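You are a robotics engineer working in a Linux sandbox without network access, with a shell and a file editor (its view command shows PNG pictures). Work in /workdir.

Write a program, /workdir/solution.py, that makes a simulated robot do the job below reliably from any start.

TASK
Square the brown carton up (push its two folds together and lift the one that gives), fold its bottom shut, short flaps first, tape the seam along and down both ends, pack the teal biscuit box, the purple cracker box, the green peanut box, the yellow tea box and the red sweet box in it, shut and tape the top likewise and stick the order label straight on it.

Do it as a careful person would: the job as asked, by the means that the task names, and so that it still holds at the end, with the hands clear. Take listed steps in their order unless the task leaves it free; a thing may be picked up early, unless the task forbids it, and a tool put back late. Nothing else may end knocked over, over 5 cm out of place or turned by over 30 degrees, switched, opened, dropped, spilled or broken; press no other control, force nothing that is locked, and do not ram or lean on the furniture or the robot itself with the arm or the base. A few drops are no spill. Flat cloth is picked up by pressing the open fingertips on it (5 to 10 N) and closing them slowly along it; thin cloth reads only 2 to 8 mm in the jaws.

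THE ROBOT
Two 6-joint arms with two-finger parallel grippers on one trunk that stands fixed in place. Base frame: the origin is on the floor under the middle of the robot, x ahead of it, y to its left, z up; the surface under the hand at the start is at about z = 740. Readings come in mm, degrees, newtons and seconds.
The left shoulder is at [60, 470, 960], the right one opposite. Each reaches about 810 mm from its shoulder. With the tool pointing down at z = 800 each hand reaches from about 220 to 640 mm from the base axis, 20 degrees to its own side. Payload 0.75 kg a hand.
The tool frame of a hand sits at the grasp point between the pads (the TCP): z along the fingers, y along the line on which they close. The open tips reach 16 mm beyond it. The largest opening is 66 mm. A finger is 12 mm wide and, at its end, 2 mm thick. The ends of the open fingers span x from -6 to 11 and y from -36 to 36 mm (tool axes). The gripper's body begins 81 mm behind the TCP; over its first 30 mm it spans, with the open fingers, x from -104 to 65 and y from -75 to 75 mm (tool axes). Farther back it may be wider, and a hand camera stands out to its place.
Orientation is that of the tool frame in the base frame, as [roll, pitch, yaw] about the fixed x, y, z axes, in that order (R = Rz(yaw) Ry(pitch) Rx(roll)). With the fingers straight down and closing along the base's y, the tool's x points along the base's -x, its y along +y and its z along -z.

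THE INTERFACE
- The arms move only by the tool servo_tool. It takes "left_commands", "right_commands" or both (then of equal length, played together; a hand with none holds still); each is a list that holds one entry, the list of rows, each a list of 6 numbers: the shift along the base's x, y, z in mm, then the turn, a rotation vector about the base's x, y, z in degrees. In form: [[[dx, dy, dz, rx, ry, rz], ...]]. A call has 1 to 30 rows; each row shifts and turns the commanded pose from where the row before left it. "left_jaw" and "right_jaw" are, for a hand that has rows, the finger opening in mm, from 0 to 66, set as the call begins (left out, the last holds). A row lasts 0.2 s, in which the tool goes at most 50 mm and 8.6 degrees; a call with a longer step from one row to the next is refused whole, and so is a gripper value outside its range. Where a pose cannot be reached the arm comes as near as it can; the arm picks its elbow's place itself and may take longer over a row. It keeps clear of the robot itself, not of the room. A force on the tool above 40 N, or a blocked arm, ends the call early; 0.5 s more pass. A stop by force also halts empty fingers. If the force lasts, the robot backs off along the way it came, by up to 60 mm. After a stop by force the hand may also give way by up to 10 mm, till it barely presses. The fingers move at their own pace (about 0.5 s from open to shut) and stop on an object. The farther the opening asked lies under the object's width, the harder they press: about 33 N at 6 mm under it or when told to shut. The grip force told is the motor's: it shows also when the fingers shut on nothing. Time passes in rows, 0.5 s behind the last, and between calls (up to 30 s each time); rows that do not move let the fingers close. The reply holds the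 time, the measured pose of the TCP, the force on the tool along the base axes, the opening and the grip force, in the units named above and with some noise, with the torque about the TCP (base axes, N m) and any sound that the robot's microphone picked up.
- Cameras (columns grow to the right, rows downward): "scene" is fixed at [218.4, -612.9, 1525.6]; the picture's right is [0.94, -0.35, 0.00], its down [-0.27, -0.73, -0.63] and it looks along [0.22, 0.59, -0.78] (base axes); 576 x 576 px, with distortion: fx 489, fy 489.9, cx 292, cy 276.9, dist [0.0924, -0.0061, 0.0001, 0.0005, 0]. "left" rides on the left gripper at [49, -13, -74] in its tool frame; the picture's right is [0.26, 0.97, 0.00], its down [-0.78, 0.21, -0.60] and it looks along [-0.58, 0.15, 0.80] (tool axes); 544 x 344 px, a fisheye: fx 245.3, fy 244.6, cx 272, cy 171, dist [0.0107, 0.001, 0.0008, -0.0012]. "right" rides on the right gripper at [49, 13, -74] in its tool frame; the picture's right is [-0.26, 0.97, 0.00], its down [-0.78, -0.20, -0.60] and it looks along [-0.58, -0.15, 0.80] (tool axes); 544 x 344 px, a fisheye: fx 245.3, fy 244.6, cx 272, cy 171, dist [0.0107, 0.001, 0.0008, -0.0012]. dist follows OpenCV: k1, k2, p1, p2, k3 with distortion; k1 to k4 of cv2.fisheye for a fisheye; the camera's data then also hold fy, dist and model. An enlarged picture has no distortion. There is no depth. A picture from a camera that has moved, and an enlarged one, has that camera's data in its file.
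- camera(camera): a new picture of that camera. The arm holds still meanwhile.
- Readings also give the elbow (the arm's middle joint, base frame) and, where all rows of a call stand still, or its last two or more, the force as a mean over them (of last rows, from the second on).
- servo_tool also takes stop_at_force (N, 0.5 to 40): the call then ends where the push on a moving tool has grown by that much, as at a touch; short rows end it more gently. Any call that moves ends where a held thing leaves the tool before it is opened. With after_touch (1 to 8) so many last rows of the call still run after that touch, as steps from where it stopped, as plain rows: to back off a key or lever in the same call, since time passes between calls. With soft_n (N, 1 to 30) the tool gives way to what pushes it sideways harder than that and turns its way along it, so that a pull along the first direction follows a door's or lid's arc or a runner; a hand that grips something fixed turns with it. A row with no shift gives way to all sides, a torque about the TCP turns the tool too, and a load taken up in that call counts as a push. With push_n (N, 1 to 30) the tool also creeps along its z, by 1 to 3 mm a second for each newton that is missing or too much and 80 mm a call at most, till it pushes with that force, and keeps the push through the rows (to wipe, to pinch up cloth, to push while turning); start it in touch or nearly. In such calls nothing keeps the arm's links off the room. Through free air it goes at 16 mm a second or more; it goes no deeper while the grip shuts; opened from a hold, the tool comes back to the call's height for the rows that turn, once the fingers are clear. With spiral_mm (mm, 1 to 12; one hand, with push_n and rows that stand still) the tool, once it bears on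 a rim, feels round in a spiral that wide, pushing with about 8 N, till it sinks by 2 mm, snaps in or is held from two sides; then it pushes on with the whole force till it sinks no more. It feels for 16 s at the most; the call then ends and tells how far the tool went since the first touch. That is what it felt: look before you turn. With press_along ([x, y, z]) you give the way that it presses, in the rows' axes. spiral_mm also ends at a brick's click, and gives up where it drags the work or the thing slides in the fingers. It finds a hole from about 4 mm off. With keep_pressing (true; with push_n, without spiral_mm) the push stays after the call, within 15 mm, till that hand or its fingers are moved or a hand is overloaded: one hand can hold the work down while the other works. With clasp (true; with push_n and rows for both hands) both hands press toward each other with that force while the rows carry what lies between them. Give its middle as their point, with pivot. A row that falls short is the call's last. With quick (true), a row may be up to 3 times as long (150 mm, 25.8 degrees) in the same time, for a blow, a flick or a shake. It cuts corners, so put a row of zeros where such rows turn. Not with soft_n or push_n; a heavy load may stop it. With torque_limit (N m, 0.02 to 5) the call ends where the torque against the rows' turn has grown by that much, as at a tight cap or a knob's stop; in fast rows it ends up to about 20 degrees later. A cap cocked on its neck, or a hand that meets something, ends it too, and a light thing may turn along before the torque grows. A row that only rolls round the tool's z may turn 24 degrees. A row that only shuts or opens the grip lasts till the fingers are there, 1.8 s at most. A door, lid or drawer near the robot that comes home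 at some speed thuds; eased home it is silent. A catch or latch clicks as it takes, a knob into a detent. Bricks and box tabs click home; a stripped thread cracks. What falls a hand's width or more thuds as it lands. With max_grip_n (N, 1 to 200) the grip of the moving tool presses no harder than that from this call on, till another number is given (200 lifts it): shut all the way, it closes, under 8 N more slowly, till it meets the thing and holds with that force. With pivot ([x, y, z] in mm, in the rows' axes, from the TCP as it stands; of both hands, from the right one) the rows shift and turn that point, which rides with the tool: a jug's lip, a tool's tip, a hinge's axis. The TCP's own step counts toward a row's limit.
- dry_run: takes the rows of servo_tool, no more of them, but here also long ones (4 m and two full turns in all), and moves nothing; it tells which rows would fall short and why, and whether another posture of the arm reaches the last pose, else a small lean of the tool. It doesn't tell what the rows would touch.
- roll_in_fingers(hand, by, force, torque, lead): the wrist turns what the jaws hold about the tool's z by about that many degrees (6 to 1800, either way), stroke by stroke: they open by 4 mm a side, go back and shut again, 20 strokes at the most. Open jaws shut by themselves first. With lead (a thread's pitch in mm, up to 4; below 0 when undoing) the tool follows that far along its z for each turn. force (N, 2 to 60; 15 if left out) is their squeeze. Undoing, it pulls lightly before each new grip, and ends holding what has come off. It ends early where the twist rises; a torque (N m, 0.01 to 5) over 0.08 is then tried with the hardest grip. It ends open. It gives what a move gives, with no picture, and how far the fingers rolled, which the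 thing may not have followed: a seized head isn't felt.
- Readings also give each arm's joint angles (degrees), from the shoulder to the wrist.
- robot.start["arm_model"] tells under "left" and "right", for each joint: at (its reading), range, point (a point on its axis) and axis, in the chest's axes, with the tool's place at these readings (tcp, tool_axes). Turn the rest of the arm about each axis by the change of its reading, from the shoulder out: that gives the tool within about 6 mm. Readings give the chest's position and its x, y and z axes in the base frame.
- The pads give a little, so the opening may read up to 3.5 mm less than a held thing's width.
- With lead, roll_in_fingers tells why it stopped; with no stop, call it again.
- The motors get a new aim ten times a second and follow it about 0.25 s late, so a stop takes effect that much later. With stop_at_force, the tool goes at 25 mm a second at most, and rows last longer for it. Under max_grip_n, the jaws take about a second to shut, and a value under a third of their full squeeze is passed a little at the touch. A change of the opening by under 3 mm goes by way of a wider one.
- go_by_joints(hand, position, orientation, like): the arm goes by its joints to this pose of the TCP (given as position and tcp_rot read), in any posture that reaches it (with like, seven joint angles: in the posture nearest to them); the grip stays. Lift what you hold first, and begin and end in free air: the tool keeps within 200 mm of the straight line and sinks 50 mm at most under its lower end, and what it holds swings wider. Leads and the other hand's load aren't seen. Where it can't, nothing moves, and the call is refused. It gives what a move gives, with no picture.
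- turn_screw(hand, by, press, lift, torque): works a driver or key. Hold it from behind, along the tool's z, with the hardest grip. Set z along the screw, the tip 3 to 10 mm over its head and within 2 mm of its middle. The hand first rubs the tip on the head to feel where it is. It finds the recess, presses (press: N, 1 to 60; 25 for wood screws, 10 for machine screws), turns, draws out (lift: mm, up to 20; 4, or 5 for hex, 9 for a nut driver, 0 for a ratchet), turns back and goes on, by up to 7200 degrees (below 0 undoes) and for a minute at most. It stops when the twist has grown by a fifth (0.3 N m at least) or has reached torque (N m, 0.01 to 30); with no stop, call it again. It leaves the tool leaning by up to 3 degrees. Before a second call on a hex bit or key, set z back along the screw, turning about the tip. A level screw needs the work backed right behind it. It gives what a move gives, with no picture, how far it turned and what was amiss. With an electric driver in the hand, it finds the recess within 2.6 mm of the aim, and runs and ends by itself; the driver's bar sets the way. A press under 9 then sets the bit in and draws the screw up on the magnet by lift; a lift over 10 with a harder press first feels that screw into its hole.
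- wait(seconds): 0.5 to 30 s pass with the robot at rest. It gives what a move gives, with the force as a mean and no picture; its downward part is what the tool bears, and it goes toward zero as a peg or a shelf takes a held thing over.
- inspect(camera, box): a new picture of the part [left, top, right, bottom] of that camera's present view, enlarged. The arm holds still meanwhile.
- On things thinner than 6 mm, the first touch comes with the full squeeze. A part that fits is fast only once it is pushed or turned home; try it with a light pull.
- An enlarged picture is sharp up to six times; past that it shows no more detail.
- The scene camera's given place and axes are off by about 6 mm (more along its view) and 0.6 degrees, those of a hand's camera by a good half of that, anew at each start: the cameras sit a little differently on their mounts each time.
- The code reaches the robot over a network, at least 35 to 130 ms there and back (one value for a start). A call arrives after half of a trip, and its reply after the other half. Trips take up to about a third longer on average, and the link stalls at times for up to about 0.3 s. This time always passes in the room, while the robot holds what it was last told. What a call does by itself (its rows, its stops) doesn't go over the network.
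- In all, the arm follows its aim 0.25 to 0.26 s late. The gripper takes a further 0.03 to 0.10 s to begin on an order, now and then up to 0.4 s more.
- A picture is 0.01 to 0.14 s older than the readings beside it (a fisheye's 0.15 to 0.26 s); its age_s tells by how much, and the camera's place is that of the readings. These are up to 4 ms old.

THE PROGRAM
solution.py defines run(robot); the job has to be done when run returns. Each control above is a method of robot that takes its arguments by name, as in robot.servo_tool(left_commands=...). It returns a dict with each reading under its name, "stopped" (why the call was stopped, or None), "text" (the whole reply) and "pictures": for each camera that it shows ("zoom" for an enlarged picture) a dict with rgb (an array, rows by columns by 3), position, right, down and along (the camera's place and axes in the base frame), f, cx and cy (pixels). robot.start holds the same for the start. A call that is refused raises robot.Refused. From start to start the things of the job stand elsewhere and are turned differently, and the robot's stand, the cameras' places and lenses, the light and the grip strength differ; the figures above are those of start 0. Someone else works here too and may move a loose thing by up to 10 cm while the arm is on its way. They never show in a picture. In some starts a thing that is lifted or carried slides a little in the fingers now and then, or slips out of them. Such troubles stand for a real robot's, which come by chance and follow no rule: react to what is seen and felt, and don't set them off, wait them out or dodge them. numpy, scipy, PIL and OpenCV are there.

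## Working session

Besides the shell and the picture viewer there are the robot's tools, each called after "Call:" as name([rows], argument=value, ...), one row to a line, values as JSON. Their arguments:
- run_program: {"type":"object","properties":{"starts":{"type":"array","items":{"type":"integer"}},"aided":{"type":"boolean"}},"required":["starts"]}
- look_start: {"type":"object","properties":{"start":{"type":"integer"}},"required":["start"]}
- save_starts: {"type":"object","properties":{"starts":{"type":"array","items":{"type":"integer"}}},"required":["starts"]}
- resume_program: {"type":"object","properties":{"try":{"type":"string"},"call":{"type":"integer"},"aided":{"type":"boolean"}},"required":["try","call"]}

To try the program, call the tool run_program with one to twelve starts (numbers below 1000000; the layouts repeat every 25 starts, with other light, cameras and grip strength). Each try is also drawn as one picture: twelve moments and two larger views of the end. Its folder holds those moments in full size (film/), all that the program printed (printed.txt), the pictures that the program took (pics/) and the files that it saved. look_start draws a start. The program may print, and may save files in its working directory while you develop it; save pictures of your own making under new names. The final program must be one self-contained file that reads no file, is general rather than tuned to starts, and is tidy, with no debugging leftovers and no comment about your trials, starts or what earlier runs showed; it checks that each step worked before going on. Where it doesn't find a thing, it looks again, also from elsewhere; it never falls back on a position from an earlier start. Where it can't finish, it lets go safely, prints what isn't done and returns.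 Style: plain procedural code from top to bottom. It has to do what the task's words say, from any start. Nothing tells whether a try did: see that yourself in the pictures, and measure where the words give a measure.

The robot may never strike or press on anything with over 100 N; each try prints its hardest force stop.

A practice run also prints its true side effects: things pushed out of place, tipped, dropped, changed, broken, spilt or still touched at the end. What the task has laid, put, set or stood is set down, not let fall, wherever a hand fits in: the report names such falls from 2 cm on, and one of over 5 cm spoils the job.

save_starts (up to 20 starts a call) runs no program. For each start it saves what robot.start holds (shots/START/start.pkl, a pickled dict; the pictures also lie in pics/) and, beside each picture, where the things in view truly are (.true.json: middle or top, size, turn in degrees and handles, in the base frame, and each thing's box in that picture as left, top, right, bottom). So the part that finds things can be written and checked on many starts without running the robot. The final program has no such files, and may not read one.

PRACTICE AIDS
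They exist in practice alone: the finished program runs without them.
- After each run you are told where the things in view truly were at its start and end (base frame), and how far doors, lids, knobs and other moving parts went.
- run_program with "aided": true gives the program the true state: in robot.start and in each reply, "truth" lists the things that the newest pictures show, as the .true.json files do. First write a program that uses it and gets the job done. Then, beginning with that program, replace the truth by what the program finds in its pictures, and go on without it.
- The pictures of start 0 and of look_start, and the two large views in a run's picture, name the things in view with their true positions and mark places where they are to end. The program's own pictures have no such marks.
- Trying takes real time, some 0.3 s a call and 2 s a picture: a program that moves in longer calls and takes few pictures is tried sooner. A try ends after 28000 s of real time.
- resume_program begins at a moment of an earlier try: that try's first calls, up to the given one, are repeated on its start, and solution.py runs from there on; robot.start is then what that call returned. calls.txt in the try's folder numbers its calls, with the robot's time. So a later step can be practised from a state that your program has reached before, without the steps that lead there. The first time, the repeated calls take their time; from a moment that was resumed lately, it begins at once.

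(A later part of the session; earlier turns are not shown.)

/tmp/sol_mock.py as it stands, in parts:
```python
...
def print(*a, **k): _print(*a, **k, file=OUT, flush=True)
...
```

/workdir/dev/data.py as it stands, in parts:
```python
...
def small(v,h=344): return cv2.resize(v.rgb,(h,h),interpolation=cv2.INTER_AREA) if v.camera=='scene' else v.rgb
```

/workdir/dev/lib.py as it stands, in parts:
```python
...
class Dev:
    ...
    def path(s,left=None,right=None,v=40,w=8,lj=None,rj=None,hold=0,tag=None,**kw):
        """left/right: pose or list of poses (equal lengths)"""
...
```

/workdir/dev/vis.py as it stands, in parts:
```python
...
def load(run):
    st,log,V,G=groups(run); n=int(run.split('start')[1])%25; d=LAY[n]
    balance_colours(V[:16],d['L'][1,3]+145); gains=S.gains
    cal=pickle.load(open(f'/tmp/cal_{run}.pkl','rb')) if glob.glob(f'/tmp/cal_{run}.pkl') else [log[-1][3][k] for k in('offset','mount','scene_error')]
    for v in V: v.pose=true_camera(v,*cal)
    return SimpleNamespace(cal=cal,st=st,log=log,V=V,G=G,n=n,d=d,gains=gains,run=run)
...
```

```bash
cd /workdir && cat src/85_label.py src/88_places.py src/90_run.py dev/stubs.py exp/full.py
```

```text
# ---------------------------------------------------------------- labelling

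PINCH, LABEL_PITCH, LABEL_ASIDE = 13, 26, 34
FREE_LENGTH = LABEL[0] - PINCH


def pinch(T, along, above, roll):
    """The fingers close one above the other, pointing along the x of this frame."""
    return T @ tip(vec(along, 0, above), aim(0, 90 - LABEL_PITCH, roll))


def peeling_options(L):
    places = ((-45, 2), (0, 2), (-2, 18), (-18, 65), (-30, 110))
    return [option([pinch(L, PINCH - LABEL[0] / 2 + along, above, roll) for along, above in places], roll=roll) for roll in (90, -90)]


def label_place(carton):
    return carton.pose @ pose((0, LABEL_ASIDE, HEIGHT))


def laying_options(carton, roll):
    """The label's hanging end touches first; the fingers then swing down round that end."""
    arc = [(LABEL[0] / 2 - math.sqrt((FREE_LENGTH - 1.5) ** 2 - min(above, 64) ** 2), above) for above in (110, 72, 64, 48, 32, 20, 12)]
    return [option([pinch(label_place(carton), *place, roll) for place in arc + [(-70, 14), (-90, 60)]])]


def dab(carton, along, above, tilt):
    return label_place(carton) @ tip(vec(along, 0, above), aim(180, tilt))


def dabbing_options(carton):
    places = ((0, 70), (0, 0), (48, 0), (-48, 0))
    return [option([dab(carton, *place, tilt) for place in places], abs(tilt - 42) / 4, tilt=tilt) for tilt in (34, 42, 50, 58)]


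def fetch_label():
    roll = approach("right", peeling_options(S.label), 24, "the label", ["feeder"]).roll
    before, at, *away = next(o.way for o in peeling_options(find_label()) if o.roll == roll)
    run_way("right", before)
    settle("right")
    run_way("right", at, speed=10)
    settle("right")
    run_way("right", at, 0, hold=3)
    mark("pinched")
    run_way("right", away, speed=8)
    hanging = block(inverse(at) @ shifted(S.label, vec(0, 0, -30)), (100, 76, 64))
    S.load["right"] = load_of([hanging], 0, np.zeros(3))
    mark("peeled")
    return roll


def stick_label(roll):
    carton = find_carton()
    _, ready, *arc, out, away = approach("right", laying_options(carton, roll), 0, "the carton's top", ["carton"], least=-5).way
    run_way("right", ready)
    settle("right")
    mark("ready")
    run_way("right", arc, speed=5, hold=2)
    S.load["right"] = EMPTY
    mark("laid")
    tilt = approach("left", dabbing_options(carton), 44, "the label", ["carton", "right"]).tilt

    def press(along):
        run_way("left", [dab(carton, along, 10, tilt), pressing(dab(carton, along, 0, tilt), -UP * 10)], speed=10, hold=2)

    press(0)
    mark("held")
    run_way("right", shifted(arc[-1], UP * 4), 8, hold=2)
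    run_way("right", out, speed=5)
    mark("out")
    run_way("right", away)
    park("right")
    for before, along in itertools.pairwise((0, -17, -34, -50, 17, 34, 50)):
        run_way("left", dab(carton, before, 12, tilt), speed=15)
        press(along)
    run_way("left", dab(carton, 50, 70, tilt))
    mark("dabbed")


# ---------------------------------------------------------------- where the carton should stand

CLOSING_TURNS, SQUARE_TURNS = (130, 136, 142, 148), (80, 90, 100)


def task(arm, options, jaw, ignore=("carton",), load=EMPTY):
    best = choose(arm, options, jaw, [*ignore, *ARMS], load, least=0)
    return best.score if best else -math.inf


def rating(carton, tasks):
    """The score of the hardest of the tasks if the carton stood so."""
    noted, S.room["carton"], worst = S.room["carton"], carton_blocks(carton), math.inf
    for score in tasks(carton):
        worst = min(worst, score)
        if worst == -math.inf:
            break
    S.room["carton"] = noted
    return worst


def taping_tasks(carton):
    yield task("right", taping_options(carton), 22, ("carton", "gun"), SEATED_GUN)
    yield task("left", steadying_options(carton), 0)
    yield task("left", holding_options(carton), 62)
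    yield task("right", gun_options(S.gun_home), 50, ("gun", "table"))


def closing_tasks(carton):
    """Folding the flaps turns the carton a little and draws it towards the robot."""
    yield from taping_tasks(carton)
    for side in (NEAR, FAR):
        yield task("right", long_flap_options(carton, side), 36)
    for side in (LEFT_END, RIGHT_END):
        yield task("right", short_flap_options(carton, side), 66)
    for turn in (-4, 4):
        yield max(min(taping_tasks(standing(carton.pose @ pose((0, 15, 0), rz(turn)), carton.legs))), 5)


def packing_tasks(carton):
    """Better the more boxes can be packed from where they lie, and if the carton can be closed on the spot."""
    packers = packers_of(carton)
    direct = packers and [name for name in BOXES if name in S.room and packer_for(name, S.boxes[name], packers, 10)]
    yield 10 * len(direct) + 10 * len(packers) + 0.6 * max(0, rating(carton, closing_tasks)) if packers else -math.inf


def labelling_tasks(carton):
    yield task("left", dabbing_options(carton), 44)
    yield max(min(task("right", laying_options(carton, peeling.roll), 0), task("right", [peeling], 24, ("feeder",)))
              for peeling in peeling_options(S.label))


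def best_place(start, turns, shape, tasks, can_bring, preferred=None):
    """The best place for the tasks among those that the carton, with these legs and flaps, can be brought to."""
    rated = []
    for x, y, turn in itertools.product((375, 395, 415, 435), range(-270, 131, 20), turns):
        carton = standing(on_table(x, y, turn), *shape)
        room = free_round("carton", carton_blocks(carton))
        if room > 15 and y < S.leftmost - 60:
            bonus = min(room, 45) / 4 - norm((carton.pose - start)[:3, 3]) / 70 - abs(x - 410) / 12
            rated.append((rating(carton, tasks) + bonus, carton.pose))
    ranked = (place for score, place in sorted(rated, key=lambda entry: -entry[0]) if score > -math.inf and can_bring(place))
    best = next(ranked, None)
    if best is None:
        raise Trouble("there is no good place for the carton")
    return next(filter(preferred, itertools.islice(itertools.chain([best], ranked), 25)), best) if preferred else best


def can_clasp(poses, drivers, low=60, wide=HALF_WIDE):
    """Whether the hands can take the carton through these poses, in which it reaches this low and this wide."""
    swept = [b for C in poses[1:] for b in placed(C, [between((-HALF_LONG, -wide, -low), (HALF_LONG, wide, 0))])]
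    return free_round("carton", swept) > 0 and task("left", drivers, 60) > 0 and task("right", pivot_options(poses), 0) > -8


def standing_place(tube):
    return best_place(tube.pose, CLOSING_TURNS, (LEGS,), closing_tasks, lambda place: task("right", standing_options(tube, place), 50) > 0)


def can_turn_over(carton, place):
    return can_clasp(turning_over(carton.pose, place, 0)[:-2], driver_options(carton.pose, place), 125, 105)


def can_slide(carton, place):
    return norm(difference(carton.pose, place)) > 15 and can_clasp(*sliding_options(carton, place))


def boxes_within_reach(place):
    """Whether the hands get at all boxes, one after the other, if the open carton stands there."""
    noted, S.room = S.room, {**S.room, "carton": carton_blocks(standing(place, 0))}
    while name := next((name for name in BOXES if name in S.room and (can_grip(name, S.boxes[name]) or best_pull(name))), None):
        del S.room[name]
    left_over, S.room = BOXES.keys() & S.room.keys(), noted
    return not left_over


def packing_place(carton, can_bring):
    return best_place(carton.pose, CLOSING_TURNS + SQUARE_TURNS, (0,), packing_tasks, functools.partial(can_bring, carton), boxes_within_reach)


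def make_room_for(tasks, turns):
    """Shoves the carton to a better place, unless the tasks can be done where it stands."""
    carton = find_carton()
    if rating(carton, tasks) < 4:
        park(*ARMS)
        slide_carton(best_place(carton.pose, turns, (carton.legs, carton.flaps), tasks, functools.partial(can_slide, carton)))
        park(*ARMS)


# ---------------------------------------------------------------- the job

def erect():
    S.fold_height = 1.2
    for _ in range(12):
        if find_tube().angle > 72:
            break
        try:
            better = squaring_place(S.tube) if S.tube.angle < 15 else S.tube
            if better is S.tube:
                square_up()
            elif better:
                drag_tube(better)
            else:
                clear_left_fold()
        except Trouble as trouble:
            print("trying again:", trouble)
            withdraw(*ARMS)
    stand_up(standing_place(S.tube))
    park("right")


def close_and_tape():
    make_room_for(closing_tasks, CLOSING_TURNS)
    for side in (RIGHT_END, LEFT_END) * 3:
        if find_carton().flaps[side] < 80:
            fold_short_flap(side)
    make_room_for(taping_tasks, CLOSING_TURNS)
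    fold_long_flap(NEAR)
    fold_long_flap(FAR)
    hold_flaps()
    fetch_gun()
    tape_seam()
    put_gun_back()
    park(*ARMS)
    check_tape()


def pack():
    turn_over(packing_place(find_carton(), can_turn_over))
    park(*ARMS)
    find_carton()
    for _ in BOXES:
        pack_box()
    park(*ARMS)


def label():
    make_room_for(labelling_tasks, SQUARE_TURNS + (110, 120))
    stick_label(fetch_label())
    park(*ARMS)


def run(robot):
    take_over(robot)
    choose_parking(vec(*robot.start["pictures"]["scene"]["position"]), -70)
    both(*S.parking.values())
    S.scene = look("scene")
    find_everything()
    erect()
    close_and_tape()
    pack()
    close_and_tape()
    label()


# ======== truth stubs
def mark(tag):
    if MOCK[0]: return
    W = S.carton.pose if 'carton' in vars(S) else np.eye(4)
    show(tag, [a for a in ARMS if not parked(a)], W)
    if MARK: MARK[0](tag)
MARK = []
def refresh():
    if not MOCK[0]: call('inspect', camera='scene', box=[0, 0, 576, 576]) if False else None
def true_carton():
    K = carton_truth(); W = work(K); legs = LEGS if K[2, 0] < 0 else 0; end = 'bottom' if legs else 'top'; c = standing(W, legs)
    for k, v in TRUTH.items():
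        if end + ' flap' in k:
            p = apply(inverse(W), v['pivot']); c.flaps[(LEFT_END if p[0] > 0 else RIGHT_END) if abs(p[0]) > abs(p[1]) else (NEAR if p[1] > 0 else FAR)] = v['now']
    return c
def find_carton():
    if MOCK[0]: return S.carton
    kshow(); return note_carton(true_carton())
def true_box(name):
    t = next((v for k, v in TRUTH.items() if k.startswith(name) and k.endswith('box')), None)
    return t and pose(t['centre'], rz(t['yaw']))
def find_box(name):
    T = None if MOCK[0] else true_box(name)
    return S.boxes[name] if T is None else note_box(name, T)
def bshow():
    if MOCK[0]: return
    W = true_carton().pose
    print('   boxes', ' '.join(f"{k.split()[0]} {apply(inverse(W), v['centre']).round().astype(int)} y{wrap(v['yaw'] - turn_of(W) - 90, 180):.0f} t{v['tilt']}" for k, v in TRUTH.items() if k.endswith('box') and norm(apply(inverse(W), v['centre'])[:2]) < 130))
def stub_room(start):
    T = {}
    for f in glob.glob(f'/workdir/shots/{start % 25}/pics/*.true.json'):
        j = __import__('json').load(open(f)); T.update({t['name']: t for t in (j if isinstance(j, list) else j['things'])})
    S.room, S.boxes = furniture(), {}
    for k, t in T.items():
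        if k.endswith('box'): note_box(k.split()[0], pose(t['centre'], rz(t['yaw'])))
    t = T['order label']; note_label(pose(t['centre'], rz(t['yaw'] + 90)))
    return T
def mock_width(arm):
    p = apply(goal(arm), FINGERTIP)
    for name, blocks in S.room.items():
        if (name in BOXES or name == 'gun') and distances(p[None], stacked(blocks)).min() < -3: return 22 if name == 'gun' else BOXES[name][1] - 2
    return 0
def find_gun():
    t = None if MOCK[0] else TRUTH.get('red tape gun')
    return S.gun if t is None else note_gun(pose(t['centre'], rz(t['yaw'])))
def why(arm, options, jaw, ignore=(), load=EMPTY, n=8):
    other = ARMS[arm == 'left']; room = {**S.room, other: arm_blocks(other, S.q[other], opening(other))}; out = []
    for k, o in enumerate(options):
        best = None
        for q in solutions(arm, o.way[0]):
            path = follow(arm, q, o.way)
            if path and (best is None or ease(path) > ease(best)): best = path
        if best is None:
            out.append((-99, f'{k}: no path; reachable ' + ''.join('y' if solutions(arm, T) else 'n' for T in o.way))); continue
        P = np.array(best); c = {name: min(clearance(arm, q, stacked(b), jaw, load) for q in best) for name, b in room.items() if name not in ignore}
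        out.append((ease(best), f"{k}: ease {ease(best):.0f} q {P.min(0).round().astype(int)}..{P.max(0).round().astype(int)} " + ' '.join(f'{a} {b:.0f}' for a, b in c.items() if b < 16)))
    for e, t in sorted(out, key=lambda x: -x[0])[:n]: print('   ', t)
_approach = approach
def approach(arm, options, jaw, what, ignore=(), least=3):
    try: return _approach(arm, options, jaw, what, ignore, least)
    except Trouble as e:
        if 'cannot get at' in str(e): why(arm, options, jaw, ignore, S.load[arm])
        raise
def find_label():
    t = None if MOCK[0] else TRUTH.get('order label')
    return S.label if t is None else note_label(pose(t['centre'], rz(t['yaw'] + 90)))
def lshow():
    t = None if MOCK[0] else TRUTH.get('order label')
    if t: print('     label', apply(inverse(S.carton.pose), t['centre']), 'yaw', round(wrap(t['yaw'] + 90 - turn_of(S.carton.pose))), t['tilt'], t['foot_top_z'])
def true_tube():
    walls = {k: v for k, v in TRUTH.items() if k.endswith('wall')}
    if not walls: print('no wall in truth'); return S.tube
    k, b = next(iter(walls.items())); ax = vec(*b['axis']); yaw = heading(ax if ax[0] > 0 else -ax)
    angle = 180 - b['now'] if k == 'back wall' else b['now']
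    if 'brown carton' in TRUTH: return SimpleNamespace(pose=on_table(*TRUTH['brown carton']['centre'][:2], TRUTH['brown carton']['yaw'] + 90), angle=angle)
    y = {'back wall': -150 * cos(angle), 'left wall': 110 - 75 * cos(angle) + 1.75 * sin(angle), 'right wall': -110 - 75 * cos(angle) - 1.75 * sin(angle)}[k]
    return SimpleNamespace(pose=on_table(*b['centre'][:2], yaw) @ pose((0, -y, 0)), angle=angle)
def find_tube():
    return S.tube if MOCK[0] else note_tube(true_tube())
def layout_room(n):
    d = pickle.load(open('/workdir/dev/layouts.pkl', 'rb'))[n % 25]
    S.room, S.boxes, S.sizes, S.packed = furniture(), {}, dict(BOXES), []
    for k, T in d['boxes'].items(): note_box(k, T)
    note_label(d['L']); S.gun_home = note_gun(d['G']); note_neighbours(d['G']); note_tube(SimpleNamespace(pose=d['F'], angle=2))
    S.leftmost = max(T[1, 3] for T in S.boxes.values()) + 10
    return d
def idle(n):
    S.offset, S.mount, S.trim, S.slack = ({arm: np.zeros(6) for arm in ARMS} for _ in range(4)); S.scene_error = np.zeros(6)
    S.load = dict.fromkeys(ARMS, EMPTY); S.q = {a: PARK.copy() for a in ARMS}; S.parking = dict(S.q); S.reading = {a + '_gripper_width': 66 for a in ARMS}
    return layout_room(n)
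import traceback, time
ALL = {}
OUT = open(f'/tmp/mm{sys.argv[1]}' if 'G' in globals() or __import__('os').getcwd() == '/tmp' else 'marks.txt', 'w')
_print = print
def print(*a, **k): _print(*a, **k, file=OUT, flush=True)
_note = note
def note(r):
    _note(r); ALL.update(TRUTH)
def which_start():
    D = pickle.load(open('/workdir/dev/layouts.pkl', 'rb'))
    if MOCK[0]: return int(sys.argv[1]) % 25
    return min(D, key=lambda n: sum(norm(D[n]['boxes'][k.split()[0]][:3, 3] - t['centre']) for k, t in ALL.items() if k.endswith('box')))
def find_everything():
    n = which_start(); layout_room(n); S.layout = n
    if MOCK[0]: choose_parking(S.scene.pose[:3, 3], S.label[1, 3] + 145); return park(*ARMS)
    choose_parking(S.scene.pose[:3, 3], S.label[1, 3] + 145)
    views = survey(S.label[1, 3] + 145); b = calibrate(views)
    _print('layout', n, 'inliers', np.bincount(b.view[b.errors < 1.2]))
    print(*S.offset.values(), *S.mount.values(), S.scene_error)
    S.scene = look('scene')
    for k in BOXES: find_box(k)
    find_label(); S.gun_home = find_gun(); note_neighbours(S.gun)
_find_box, _find_gun, _find_label, _find_tube, _find_carton = find_box, find_gun, find_label, find_tube, find_carton
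def tagged(tag):
    if not MOCK[0]: LOG[-1][3]['tag'] = tag
def find_box(name):
    if not MOCK[0]: views_of(S.boxes[name][:3, 3], 260); tagged(name)
    return _find_box(name)
def find_gun():
    if not MOCK[0]: views_of(S.gun[:3, 3], 400); tagged('gun')
    return _find_gun()
def find_label():
    if not MOCK[0]: views_of(S.label[:3, 3], 240); tagged('label')
    return _find_label()
def find_tube():
    if not MOCK[0]: views_of(apply(S.tube.pose, (0, -60, 40)), 540); tagged('tube')
    t = _find_tube(); print('tube', t.pose[:2, 3], round(turn_of(t.pose)), t.angle); return t
def find_carton():
    if not MOCK[0]: views_of(apply(S.carton.pose, (0, 0, S.carton.legs + 80)), 440); tagged('carton')
    return _find_carton()
def find_gun_in_hand():
    if MOCK[0]: return GUN_HELD
    look('right'); look('left'); close_up(apply(where('right'), S.load['right'].centre), 400); tagged('held gun')
    if 'red tape gun' not in TRUTH: return GUN_HELD
    G = gshow(); held = pose((G[0, 3], -17.7, G[2, 3]), ry(-heading((-G[2, 2], G[0, 2]))) @ aim(0, 0, 180)); S.load['right'] = gun_load(held)
    return held
def check_tape():
    c = find_carton()
    for arm, side in (('left', 1), ('right', -1)):
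        v = peer(apply(c.pose, (side * HALF_LONG, 0, c.legs + HEIGHT - 25)), c.pose[:3, 0] * side, [arm]); tagged('tape end'); print('peer', arm, len(v)); park(arm)
def cb(tag):
    if tag == 'lifted': look(next(a for a in ARMS if S.load[a].blocks)); tagged('held box')
    if tag == 'peeled': look('right'); close_up(where('right')[:3, 3], 300); tagged('held label')
    if tag == 'released': close_up(apply(S.carton.pose, (0, 0, 90)), 400); look(next(a for a in ARMS if not parked(a))); tagged('released')
    if any(k.endswith('wall') for k in TRUTH) and 'carton' not in vars(S): t = true_tube(); print('     wall', round(t.angle), t.pose[:2, 3], round(turn_of(t.pose)))
    if tag in ('released',): bshow()
MARK.append(cb)
def logged(name):
    f = globals()[name]
    def g(*a, **k):
        print(f'== {name} {[x for x in a if isinstance(x, (str, int))]} call {len(LOG)} t {S.reading["time_s"]}')
        STAGE[0] = name
        r = f(*a, **k)
        if name.endswith('place'): print('   ->', r[:2, 3], round(turn_of(r)))
        return r
    globals()[name] = g
STAGE, GIVE = [''], [0]
_lfo = left_fold_options
def left_fold_options(tube, give, middle): GIVE[0] = give; return _lfo(tube, give, middle)
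for name in ('square_up clear_left_fold drag_tube stand_up best_place fold_short_flap fold_long_flap hold_flaps fetch_gun tape_seam put_gun_back turn_over slide_carton '
             'pack_box pick_box put_box pull_nearer fetch_label stick_label').split(): logged(name)
_touch_down, _finger_distance = touch_down, finger_distance
def touch_down(t): return dict.fromkeys(t, 0) if MOCK[0] else _touch_down(t)
FD = [400]
def finger_distance():
    FD[0] -= 3
    return FD[0] if MOCK[0] else _finger_distance()
def guarded(f, *a):
    try: f(*a); _print('done', S.reading['time_s'], 'cpu', round(time.process_time()))
    except Exception as e:
        traceback.print_exc(file=OUT); _print('FAILED in', STAGE[0], 'call', len(LOG), 't', S.reading['time_s'], repr(e))
    if not MOCK[0]: close_up(apply(S.carton.pose if 'carton' in vars(S) else S.tube.pose, (0, 0, 90)), 480)
_run = run
def run(robot):
    if not MOCK[0]: note(robot.start)
    guarded(_run, robot)
```

```bash
cd /workdir && cat dev/tail.py tools/build.py tools/mock2.py tools/mockall.sh dev/vis.py dev/data.py dev/sol.py
```

```text
# ======== dev tail
import atexit, pickle, glob, copy, sys
np.set_printoptions(precision=1, suppress=True, linewidth=200)
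LOG = []
TRUTH = {}
MOCK = [False]
_call = call
def snapshot(): return {k: v if k in ('scene', 'load', 'looks') and not isinstance(v, dict) else dict(v) if k in ('room', 'load', 'looks') else copy.deepcopy(v) for k, v in vars(S).items() if k not in ('robot', 'views', 'bundle')}
def note(r):
    if 'truth' in r:
        TRUTH.clear(); TRUTH.update({t['name'].replace('brown carton ', ''): t for t in r['truth']})
def call(name, **kw):
    r = _call(name, **kw); note(r); LOG.append((name, kw, {**r, 'pictures': {k: {a: b for a, b in p.items() if a != 'rgb'} for k, p in r.get('pictures', {}).items()}}, snapshot()))
    if r.get('stopped'): print(f'  [{len(LOG)}] STOP', r['stopped'])
    return r
def save_log():
    if not MOCK[0] and hasattr(S, 'robot'): pickle.dump((FIRST[0] or S.robot.start, LOG), open('log2.pkl', 'wb'))
FIRST = [None]
atexit.register(save_log)
def resume(robot, run, n):
    st, log = pickle.load(open(logfile(run), 'rb'))
    FIRST[0] = st; LOG[:] = log[:n]; vars(S).update(copy.deepcopy(log[n - 1][3])); S.robot = robot
    for e in LOG: note(e[2])
    vars(S).setdefault('load', dict.fromkeys(ARMS, EMPTY))
    if log[n - 1][2].get('stopped'):
        for a in ARMS:
            if a + '_commands' in log[n - 1][1]: restart_from_reading(a)
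    if MOCK[0]: robot.sync(S, LOG)
def show(tag='', arms=ARMS, W=np.eye(4)):
    if MOCK[0]: return
    o = f"[{len(LOG)}] {tag}"
    for a in arms:
        T = where(a); Wi = inverse(W); p = apply(Wi, apply(T, FINGERTIP)); g = apply(Wi, apply(goal(a), FINGERTIP))
        o += f" |{a[0].upper()} {p.round().astype(int)} e{(p - g).round().astype(int)} r{norm(difference(goal(a), T)[3:]):.0f} F{(Wi[:3, :3] @ felt(a)).round().astype(int)} w{opening(a):.0f}"
    for l in S.reading['text'].split('\n'):
        if not l.startswith(('time_s', 'left_', 'right_', 'chest', 'left joints', 'right joints', 'stops so far', 'stopped')) and l.strip(): o += ' >>' + l[:160]
    print(o)

def logfile(run, name='log2.pkl'): return (glob.glob(f'/workdir/runs/{run}/{name}') or sorted(glob.glob(f'/workdir/runs/{run}*/{name}')))[0]
def resume_old(robot, run, n):
    st, log = pickle.load(open(logfile(run, 'log.pkl'), 'rb'))
    vars(S).update(pickle.load(open(logfile('044_start2'), 'rb'))[1][-1][3]); S.robot = robot; FIRST[0] = st
    for name, kw, r, cmd in log[:n]:
        note(r)
        if 'left_position' in r: S.reading = r
    for a in ARMS: restart_from_reading(a)
    S.command = {a: log[n - 1][3][a].copy() for a in ARMS}
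    LOG[:] = [(name, kw, r, snapshot()) for name, kw, r, cmd in log[:n]]
    if MOCK[0]: robot.sync(S, LOG)
KP = {'brown carton': (0, 0, -76.75), 'back wall': (0, 0, 76.75), 'left wall': (0, 111.75, 0), 'right wall': (0, -111.75, 0)}
for _e, _s in (('bottom', -1), ('top', 1)):
    KP.update({f'front {_e} flap': (_s * 55.5, 0, -76.75), f'back {_e} flap': (_s * 55.5, 0, 76.75), f'left {_e} flap': (_s * 51.5, 111.75, 0), f'right {_e} flap': (_s * 51.5, -111.75, 0)})
def carton_truth():
    """x: towards the top end, y: towards the left wall, z: towards the back wall"""
    a = np.array([KP[k] for k in TRUTH if k in KP], float); b = np.array([v['pivot'] if 'flap' in k else v['centre'] for k, v in TRUTH.items() if k in KP], float)
    R = Rotation.align_vectors(b - b.mean(0), a - a.mean(0))[0].as_matrix()
    return pose(b.mean(0) - R @ a.mean(0), R)
def work(K):
    u = K[:3, 1] * vec(1, 1, 0); u = unit(u if u[1] > 0 else -u)
    return pose(vec(K[0, 3], K[1, 3], 740), rz(heading(u)))
def kshow():
    K = carton_truth()
    if not MOCK[0]:
        print(f'  K{len(LOG)}', K[:3, 3].round(), 'up', round(-K[2, 0], 2), 'h', round(heading(K[:3, 1])), ' '.join(f"{''.join(w[0] for w in k.split()) if 'wall' in k else k.split()[0][:2]+k.split()[1][0].upper()}={v['now']:.0f}" for k, v in sorted(TRUTH.items()) if 'now' in v and ('wall' in k and k[0] == 'b' or 'flap' in k and abs(v['now']) > 2.5)))
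    return K
SCENE = []
def zoom(p, size=400):
    if not SCENE:
        st = FIRST[0] or S.robot.start; SCENE.append(as_view('scene', st['pictures']['scene']))
    v = SCENE[0]; v.pose = stepped(v.given, S.scene_error)
    uv = project(v, p); h = min(size / 2 * v.focal[0] / norm(np.asarray(p) - v.pose[:3, 3]), 287)
    u, w = np.clip(uv, h, 576 - h)
    return as_view('scene', call('inspect', camera='scene', box=[int(u - h), int(w - h), int(u + h), int(w + h)])['pictures']['zoom'])
_spell = spell_out
def spell_out(starts, paths, speed, turn):
    rows = _spell(starts, paths, speed, turn)
    for a in rows if MOCK[0] and 'room' in vars(S) and not QUIET[0] else ():
        o = ''; other = ARMS[a == 'left']
        for name, blocks in {**S.room, **({} if other in rows else {other: arm_blocks(other, S.q[other], opening(other))})}.items():
            st = stacked(blocks); c = min(clearance(a, r[0], st, opening(a), S.load[a]) for r in rows[a])
            if c < 8 and not (name == 'carton' and c > -1.9 and c < 8 and any(norm(r[1]) for r in rows[a])): o += f' {name} {c:.0f}'
        if o: print(f'   call {len(LOG) + 1} {a}:{o}')
    return rows
QUIET = [False]
def gun_truth():
    t = TRUTH['red tape gun']; c = vec(*t['centre']); v = c - vec(*t['handles'][0]); y = where('right')[:3, 1] * np.sign(GUN_HELD[1, 1])
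    x = unit(v - y * (v @ y))
    return pose(c, np.column_stack([x, y, np.cross(x, y)]))
def gshow():
    if MOCK[0] or 'red tape gun' not in TRUTH: return S.grasp
    G = inverse(gun_truth()) @ where('right'); print('  tool in gun', G[:3, 3], 'beta', round(heading((-G[2, 2], G[0, 2]))), {k: v for k, v in TRUTH['red tape gun'].items() if k in ('yaw', 'tilt')}); return G
"""build.py [exp file]: solution.py = src/* (+ dev tail + experiment)"""
import sys,glob
src=''.join(open(f).read() for f in sorted(glob.glob('/workdir/src/*.py')))
if len(sys.argv)>1: src+=open('/workdir/dev/tail.py').read()+open('/workdir/dev/stubs.py').read()+'\n\n'+open(sys.argv[1]).read()
open('/workdir/solution.py','w').write(src)
"""runs solution.py against a kinematic stand-in"""
import sys,os,copy,pickle;import numpy as np;os.chdir('/tmp')
g={};exec(compile(open(os.environ.get('SOL','/workdir/solution.py')).read(),os.environ.get('SOL','/workdir/solution.py'),'exec'),g);g['MOCK'][0]=True
from types import SimpleNamespace;G=SimpleNamespace(**g);S=G.S
class Robot:
    def __init__(s):
        s.start=pickle.load(open(f'/workdir/shots/{sys.argv[1] if len(sys.argv)>1 else 2}/start.pkl','rb'));s.r=s.start;s.t=0;s.n=0;s.pics=dict(s.start['pictures'])
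        s.q={a:np.delete(np.array(s.r[a+'_joint angles']),2) for a in G.ARMS};s.cmd={a:G.forward(a,s.q[a]) for a in G.ARMS};s.jaw={a:66 for a in G.ARMS}
    def sync(s,S,log):
        s.r=S.reading;s.cmd=copy.deepcopy(S.command);s.q={a:G.nearest(a,s.cmd[a],S.q[a]) for a in G.ARMS};s.n=len(log);s.jaw={a:s.r[a+'_gripper_width'] for a in G.ARMS}
    def reply(s):
        r={k:v for k,v in s.r.items() if k not in('truth','pictures')};r['stopped']=None;r['text']='';r['time_s']=round(s.t,1);r['pictures']={}
        for a in G.ARMS:
            q=S.q[a]-S.offset[a];T=G.forward(a,q)
            r[a+'_position']=list(T[:3,3]);r[a+'_tcp_rot']=list(G.Rotation.from_matrix(T[:3,:3]).as_euler('xyz',degrees=True));r[a+'_joint angles']=list(np.insert(q,2,0));r[a+'_gripper_width']=s.jaw[a]
        return r
    def servo_tool(s,**k):
        s.n+=1;seq={a:[s.q[a]] for a in G.ARMS}
        for a in G.ARMS:
            s.jaw[a]=k.get(a+'_jaw',s.jaw[a]) if k.get(a+'_jaw')!=0 else g['mock_width'](a);rows=k.get(a+'_commands',[[]])[0];worst=99;q5=99;jump=0
            for w in rows:
                assert np.linalg.norm(w[:3])<=50 and np.linalg.norm(w[3:])<=8.6
                s.cmd[a]=G.stepped(s.cmd[a],np.array(w));q=G.nearest(a,s.cmd[a],s.q[a])
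                if q is None: worst=-99;continue
                jump=max(jump,np.abs(q-s.q[a]).max());s.q[a]=q;worst=min(worst,G.margin(q));q5=min(q5,abs(q[4]));seq[a].append(q)
            if rows: n=len(rows)
            if worst<2 or jump>20: print(f'!! call {s.n} {a} margin {worst:.0f} q5 {q5:.0f} jump {jump:.0f}',s.q[a],s.cmd[a][:3,3])
        s.t+=.2*n+.6
        if 'check_rows' in g: g['check_rows'](s.n,seq,s.jaw)
        return s.reply()
    def go_by_joints(s,hand,position,orientation,like):
        s.n+=1;s.cmd[hand]=G.pose(position,G.Rotation.from_euler('xyz',orientation,degrees=True).as_matrix());s.q[hand]=G.nearest(hand,s.cmd[hand],np.delete(np.array(like),2));return s.reply()
    def wait(s,seconds): s.n+=1;s.t+=seconds;return s.reply()
    def camera(s,camera,**k): s.n+=1;return {'pictures':{camera:s.pics[camera],'zoom':s.pics[camera]},'stopped':None,'text':''}
    inspect=camera
R=Robot();g['run'](R);print('mock ok, time',round(R.t),'calls',R.n)
#!/bin/bash
# mockall.sh n n n : mock runs in the background on a copy of solution.py
cp /workdir/solution.py /tmp/sol_mock.py; rm -f /tmp/mk*
echo "$@" | tr ' ' '\n' | SOL=/tmp/sol_mock.py OMP_NUM_THREADS=1 OPENBLAS_NUM_THREADS=1 nice -n 19 xargs -P 2 -I{} sh -c 'timeout 1500 python3 /workdir/tools/mock2.py {} > /tmp/mk{} 2>&1'
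from data import *
LAY=pickle.load(open('/workdir/dev/layouts.pkl','rb'))
def draw(view,model,T,col=(0,255,0),im=None,crop=None,size=340,ignore=None):
    im=view.rgb.copy() if im is None else im
    for kind,w,m in model.parts:
        P=apply(T,m[:,0]); vis=~hidden(apply(inverse(T),view.pose[:3,3]),m[:,0],model.blocks,2)
        for (u,v) in project(view,P[vis]):
            if kind=='edges' and 0<=u<im.shape[1]-1 and 0<=v<im.shape[0]-1: im[int(round(v)),int(round(u))]=col; im[int(round(v))+1 if v<im.shape[0]-2 else int(v),int(round(u))]=col
    return im
def around(view,im,point,mm,size=300):
    c=project(view,point); h=max(12,mm/2*view.focal[0]/norm(point-view.pose[:3,3]))
    M=np.array([[size/2/h,0,size/2-c[0]*size/2/h],[0,size/2/h,size/2-c[1]*size/2/h]])
    return cv2.warpAffine(im,M,(size,size),flags=cv2.INTER_CUBIC),M
def overlay(view,models,point,mm,size=300,text=''):
    im,M=around(view,view.rgb,point,mm,size)
    for model,T,col in models:
        m=model.parts[0][2]; vis=~hidden(apply(inverse(T),view.pose[:3,3]),m[:,0],model.blocks,2)
        for u,v in project(view,apply(T,m[vis,0]))@M[:,:2].T+M[:,2]:
            if abs(u)<2000 and abs(v)<2000: cv2.circle(im,(int(round(u)),int(round(v))),1,col,-1)
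    cv2.putText(im,text,(3,12),0,.42,(255,255,0),1)
    return im
def load(run):
    st,log,V,G=groups(run); n=int(run.split('start')[1])%25; d=LAY[n]
    balance_colours(V[:16],d['L'][1,3]+145); gains=S.gains
    cal=pickle.load(open(f'/tmp/cal_{run}.pkl','rb')) if glob.glob(f'/tmp/cal_{run}.pkl') else [log[-1][3][k] for k in('offset','mount','scene_error')]
    for v in V: v.pose=true_camera(v,*cal)
    return SimpleNamespace(cal=cal,st=st,log=log,V=V,G=G,n=n,d=d,gains=gains,run=run)
def enter(R,g):
    vars(S).update({k:(dict(v) if isinstance(v,dict) else v) for k,v in g.state.items()}); S.gains=R.gains
    S.offset,S.mount,S.scene_error=R.cal; TRUTH.clear(); TRUTH.update(g.truth)

OFF={1:(-1,-7),2:(5,-4),3:(3,-2),6:(-2,4),9:(6,-1),11:(6,-3),15:(-9,3),24:(10,2)}
def err(R,T,F,period=360):
    e=difference(T,F); return f"{e[0]-OFF[R.n][0]:3.0f},{e[1]-OFF[R.n][1]:3.0f},{wrap(e[5],period):4.1f}"
from sol import *
RUNS=['077_start1','077_start2','077_start6','077_start24']+[f'078_start{n}' for n in (2,3,6,9,11,15,24)]
def groups(run):
    """(start, log, views, groups): a group is a run of pictures that ends at a tag"""
    st,log=getlog(run); V=logviews(log,log[-1][3],run); G=[]; cur=[]
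    for v in V:
        if cur and v.n!=cur[-1].n+1: cur=[]
        cur.append(v)
        if 'tag' in v.state:
            t={}
            for w in cur: t.update({x['name'].replace('brown carton ',''):x for x in w.truth or []})
            G.append(SimpleNamespace(tag=v.state['tag'],views=cur,state=v.state,truth=t,n=v.n,run=run)); cur=[]
    return st,log,V,G
def small(v,h=344): return cv2.resize(v.rgb,(h,h),interpolation=cv2.INTER_AREA) if v.camera=='scene' else v.rgb
"""from sol import * : the program's functions for offline work"""
import glob as _g
for _f in sorted(_g.glob('/workdir/src/*.py'))+['/workdir/dev/tail.py','/workdir/dev/stubs.py']: exec(compile(open(_f).read(),_f,'exec'))
MOCK[0]=True
from PIL import Image
import json,time
def put(ims,cols=1,name='/workdir/view/m.png',scale=1):
    h=max(i.shape[0] for i in ims);w=max(i.shape[1] for i in ims);R=(len(ims)+cols-1)//cols
    M=np.zeros((h*R,w*cols,3),np.uint8)
    for k,i in enumerate(ims):
        if i.ndim==2: i=np.dstack([i]*3)
        M[k//cols*h:k//cols*h+i.shape[0],k%cols*w:k%cols*w+i.shape[1]]=i
    if scale!=1: M=cv2.resize(M,None,fx=scale,fy=scale,interpolation=cv2.INTER_AREA)
    Image.fromarray(M).save(name)
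def getlog(run): return pickle.load(open(logfile(run),'rb'))
def logviews(log,final=None,run=None):
    """views of all pictures in a log; final = state whose calibration to use"""
    V=[];files=sorted((f for f in _g.glob(f'/workdir/runs/{run}/pics/*.png') if '/000_' not in f),key=lambda f:int(f.split('/')[-1].split('_')[0]))
    for n,(name,kw,r,st) in enumerate(log):
        if name in('camera','inspect'):
            vars(S).update(st)
            if final: vars(S).update({k:copy.deepcopy(final[k]) for k in('offset','mount','scene_error')})
            key=kw['camera'] if name=='camera' else 'zoom';pic=dict(r['pictures'][key])
            if 'rgb' not in pic: pic['rgb']=np.array(Image.open(files[len(V)]).convert('RGB'))
            v=as_view(kw['camera'],pic);v.n=n+1;v.truth=r.get('truth');v.state=st;V.append(v)
    return V
```

```bash
cd /workdir && tail -qn1 /tmp/mk* | head -0; for n in $(seq 0 24); do echo "$n: $(grep -h -E 'done|FAILED' /tmp/mk$n 2>/dev/null | cut -c1-150)"; done; grep -h -E "done|FAILED" runs/078*/printed.txt | cut -c1-200; nproc; free -m
```

```text
0: done 875.0 cpu 201
1: done 814.6 cpu 76
2: done 741.6 cpu 74
3: 
4: 
5: done 769.2 cpu 114
6: done 897.4 cpu 141
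7: FAILED in slide_carton call 223 t 499.8 Trouble('the right arm finds no clear way')
8: FAILED in best_place call 311 t 716.0 Trouble('there is no good place for the carton')
9: done 744.2 cpu 97
10: done 761.6 cpu 80
11: done 905.6 cpu 107
12: done 843.6 cpu 83
13: done 855.4 cpu 83
14: FAILED in slide_carton call 230 t 513.4 Trouble('the right arm finds no clear way')
15: FAILED in turn_over call 119 t 293.4 Trouble("the right hand cannot get at the carton's right end")
16: done 770.6 cpu 110
17: done 846.6 cpu 89
18: FAILED in pull_nearer call 249 t 501.6 Trouble('no further box could be picked up')
19: done 905.6 cpu 126
20: FAILED in best_place call 318 t 701.8 Trouble('there is no good place for the carton')
21: done 745.2 cpu 75
22: done 757.4 cpu 80
23: done 891.6 cpu 196
24: done 774.2 cpu 112
FAILED in fold_short_flap call 93 t 191.0 Trouble('the right arm was stopped: stopped in row 6 (right hand): the held thing left the tool; the commanded pose is now the measured one')
FAILED in turn_over call 232 t 426.1 Trouble("the right hand cannot get at the carton's right end")
FAILED in pull_nearer call 458 t 692.0 Trouble('no further box could be picked up')
done 1201.5 cpu 181
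FAILED in fold_short_flap call 157 t 462.9 Trouble('the right arm was stopped: stopped in row 6 (right hand): the held thing left the tool; the commanded pose is now the measured one')
FAILED in fetch_gun call 160 t 276.6 Trouble('the right arm was stopped: stopped in row 10 (right hand): the held thing left the tool; the commanded pose is now the measured one')
FAILED in fold_short_flap call 124 t 223.0 Trouble('the right arm was stopped: stopped in row 6 (right hand): the held thing left the tool; the commanded pose is now the measured one')
2
               total        used        free      shared  buff/cache   available
Mem:            3984         337        3692          13         157        3647
Swap:              0           0           0
```

```bash
cd /workdir && python3 tools/build.py exp/full.py && cd /tmp && OMP_NUM_THREADS=1 OPENBLAS_NUM_THREADS=1 timeout 500 python3 -m cProfile -o /tmp/prof /workdir/tools/mock2.py 24 | tail -3; python3 -c "
import pstats;p=pstats.Stats('/tmp/prof');p.sort_stats('cumtime').print_stats(45)" | cut -c1-150 | tail -50
```

```text
!! call 258 right margin 40 q5 13 jump 33 [  19.1   14.5  137.8 -108.8   14.   -70.7] [ 431.  -389.8  805.7]
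done 774.2 cpu 186
mock ok, time 774 calls 356
   List reduced from 2548 to 45 due to restriction <45>

   ncalls  tottime  percall  cumtime  percall filename:lineno(function)
    413/1    0.003    0.000  186.788  186.788 {built-in method builtins.exec}
        1    0.000    0.000  186.788  186.788 /workdir/tools/mock2.py:1(<module>)
        1    0.000    0.000  186.221  186.221 /workdir/solution.py:2533(run)
        1    0.000    0.000  186.221  186.221 /workdir/solution.py:2527(guarded)
        1    0.000    0.000  186.221  186.221 /workdir/solution.py:2252(run)
    42/33    0.002    0.000  146.340    4.435 /workdir/solution.py:2509(g)
     7473    0.644    0.000  131.172    0.018 /workdir/solution.py:480(choose)
        4    0.034    0.008  113.313   28.328 /workdir/solution.py:2143(best_place)
 1200/951    0.027    0.000  107.927    0.113 /workdir/solution.py:2101(rating)
     5292    0.108    0.000   96.449    0.018 /workdir/solution.py:2096(task)
     3131    0.035    0.000   91.058    0.029 /workdir/solution.py:2119(closing_tasks)
    68023    4.308    0.000   80.846    0.001 /workdir/solution.py:461(follow)
        1    0.000    0.000   63.366   63.366 /workdir/solution.py:2201(erect)
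     3973    0.068    0.000   61.344    0.015 /workdir/solution.py:2112(taping_tasks)
        2    0.000    0.000   52.808   26.404 /workdir/solution.py:2221(close_and_tape)
        5    0.000    0.000   51.618   10.324 /workdir/solution.py:2190(make_room_for)
        1    0.000    0.000   51.313   51.313 /workdir/solution.py:2237(pack)
   180293    2.289    0.000   48.655    0.000 /workdir/solution.py:453(clearance)
2161999/1508304    0.787    0.000   47.746    0.000 {built-in method builtins.min}
        1    0.000    0.000   39.846   39.846 /workdir/solution.py:2186(packing_place)
      516    0.006    0.000   36.841    0.071 /workdir/solution.py:2130(packing_tasks)
   644701   11.004    0.000   33.142    0.000 /workdir/solution.py:138(chain)
   543275   10.268    0.000   32.289    0.000 /workdir/solution.py:440(distances)
       69    0.004    0.000   32.136    0.466 /workdir/solution.py:559(travel)
   363713    1.597    0.000   31.902    0.000 /workdir/solution.py:118(difference)
   640311    2.405    0.000   31.759    0.000 /workdir/solution.py:173(nearest)
       69    0.572    0.008   28.563    0.414 /workdir/solution.py:506(route)
        2    0.001    0.001   28.295   14.148 /workdir/solution.py:1323(squaring_place)
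       20    0.025    0.001   28.129    1.406 /workdir/solution.py:1307(squaring_score)
        1    0.000    0.000   26.935   26.935 /workdir/solution.py:2165(standing_place)
   363713    6.802    0.000   25.771    0.000 /workdir/solution.py:86(rotvec)
   217843    0.737    0.000   24.311    0.000 /workdir/solution.py:516(length)
   448314    0.281    0.000   22.855    0.000 /workdir/solution.py:153(forward)
   688225    9.432    0.000   22.602    0.000 /workdir/solution.py:157(solutions)
       42    0.000    0.000   21.873    0.521 /workdir/solution.py:2416(approach)
       42    0.002    0.000   21.873    0.521 /workdir/solution.py:621(approach)
  6051025   21.662    0.000   21.662    0.000 {method 'reduce' of 'numpy.ufunc' objects}
        1    0.000    0.000   18.667   18.667 /workdir/solution.py:2246(label)
  1398727    0.630    0.000   16.714    0.000 {method 'max' of 'numpy.ndarray' objects}
  3057522    3.987    0.000   14.572    0.000 /workdir/solution.py:78(rz)
  2970856    3.817    0.000   13.765    0.000 /workdir/solution.py:74(ry)
      932    0.006    0.000   12.253    0.013 /workdir/solution.py:2137(labelling_tasks)
 11648417   11.266    0.000   11.266    0.000 {built-in method numpy.array}
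```

```bash
cd /workdir/dev && cat > /tmp/e1.py <<'E'
import sys; sys.path.insert(0,'/workdir/dev')
from vis import *
R=load('078_start24')
ims=[]
for g in R.G:
    if g.tag in('label','held label'): ims+=[small(v) for v in g.views]
ims+=[small(R.V[-1])]
g=[g for g in R.G if g.tag=='released']
ims+=[small(v) for v in g[1].views+g[4].views]
print([g.tag for g in R.G])
put(ims,3,scale=0.85)
E
timeout 200 python3 /tmp/e1.py
```

```text
['teal', 'green', 'yellow', 'purple', 'red', 'label', 'gun', 'tube', 'tube', 'tube', 'tube', 'tube', 'tube', 'tube', 'tube', 'tube', 'carton', 'carton', 'carton', 'carton', 'carton', 'carton', 'carton', 'carton', 'carton', 'carton', 'carton', 'carton', 'carton', 'gun', 'held gun', 'carton', 'held gun', 'held gun', 'held gun', 'carton', 'tape end', 'tape end', 'carton', 'carton', 'carton', 'green', 'held box', 'carton', 'released', 'yellow', 'yellow', 'yellow', 'yellow', 'yellow', 'held box', 'carton', 'released', 'purple', 'held box', 'carton', 'released', 'teal', 'teal', 'held box', 'teal', 'held box', 'carton', 'released', 'red', 'red', 'red', 'held box', 'carton', 'released', 'carton', 'carton', 'carton', 'carton', 'carton', 'carton', 'carton', 'carton', 'carton', 'carton', 'carton', 'carton', 'carton', 'gun', 'held gun', 'carton', 'held gun', 'held gun', 'held gun', 'carton', 'tape end', 'tape end', 'carton', 'label', 'held label', 'carton']
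```

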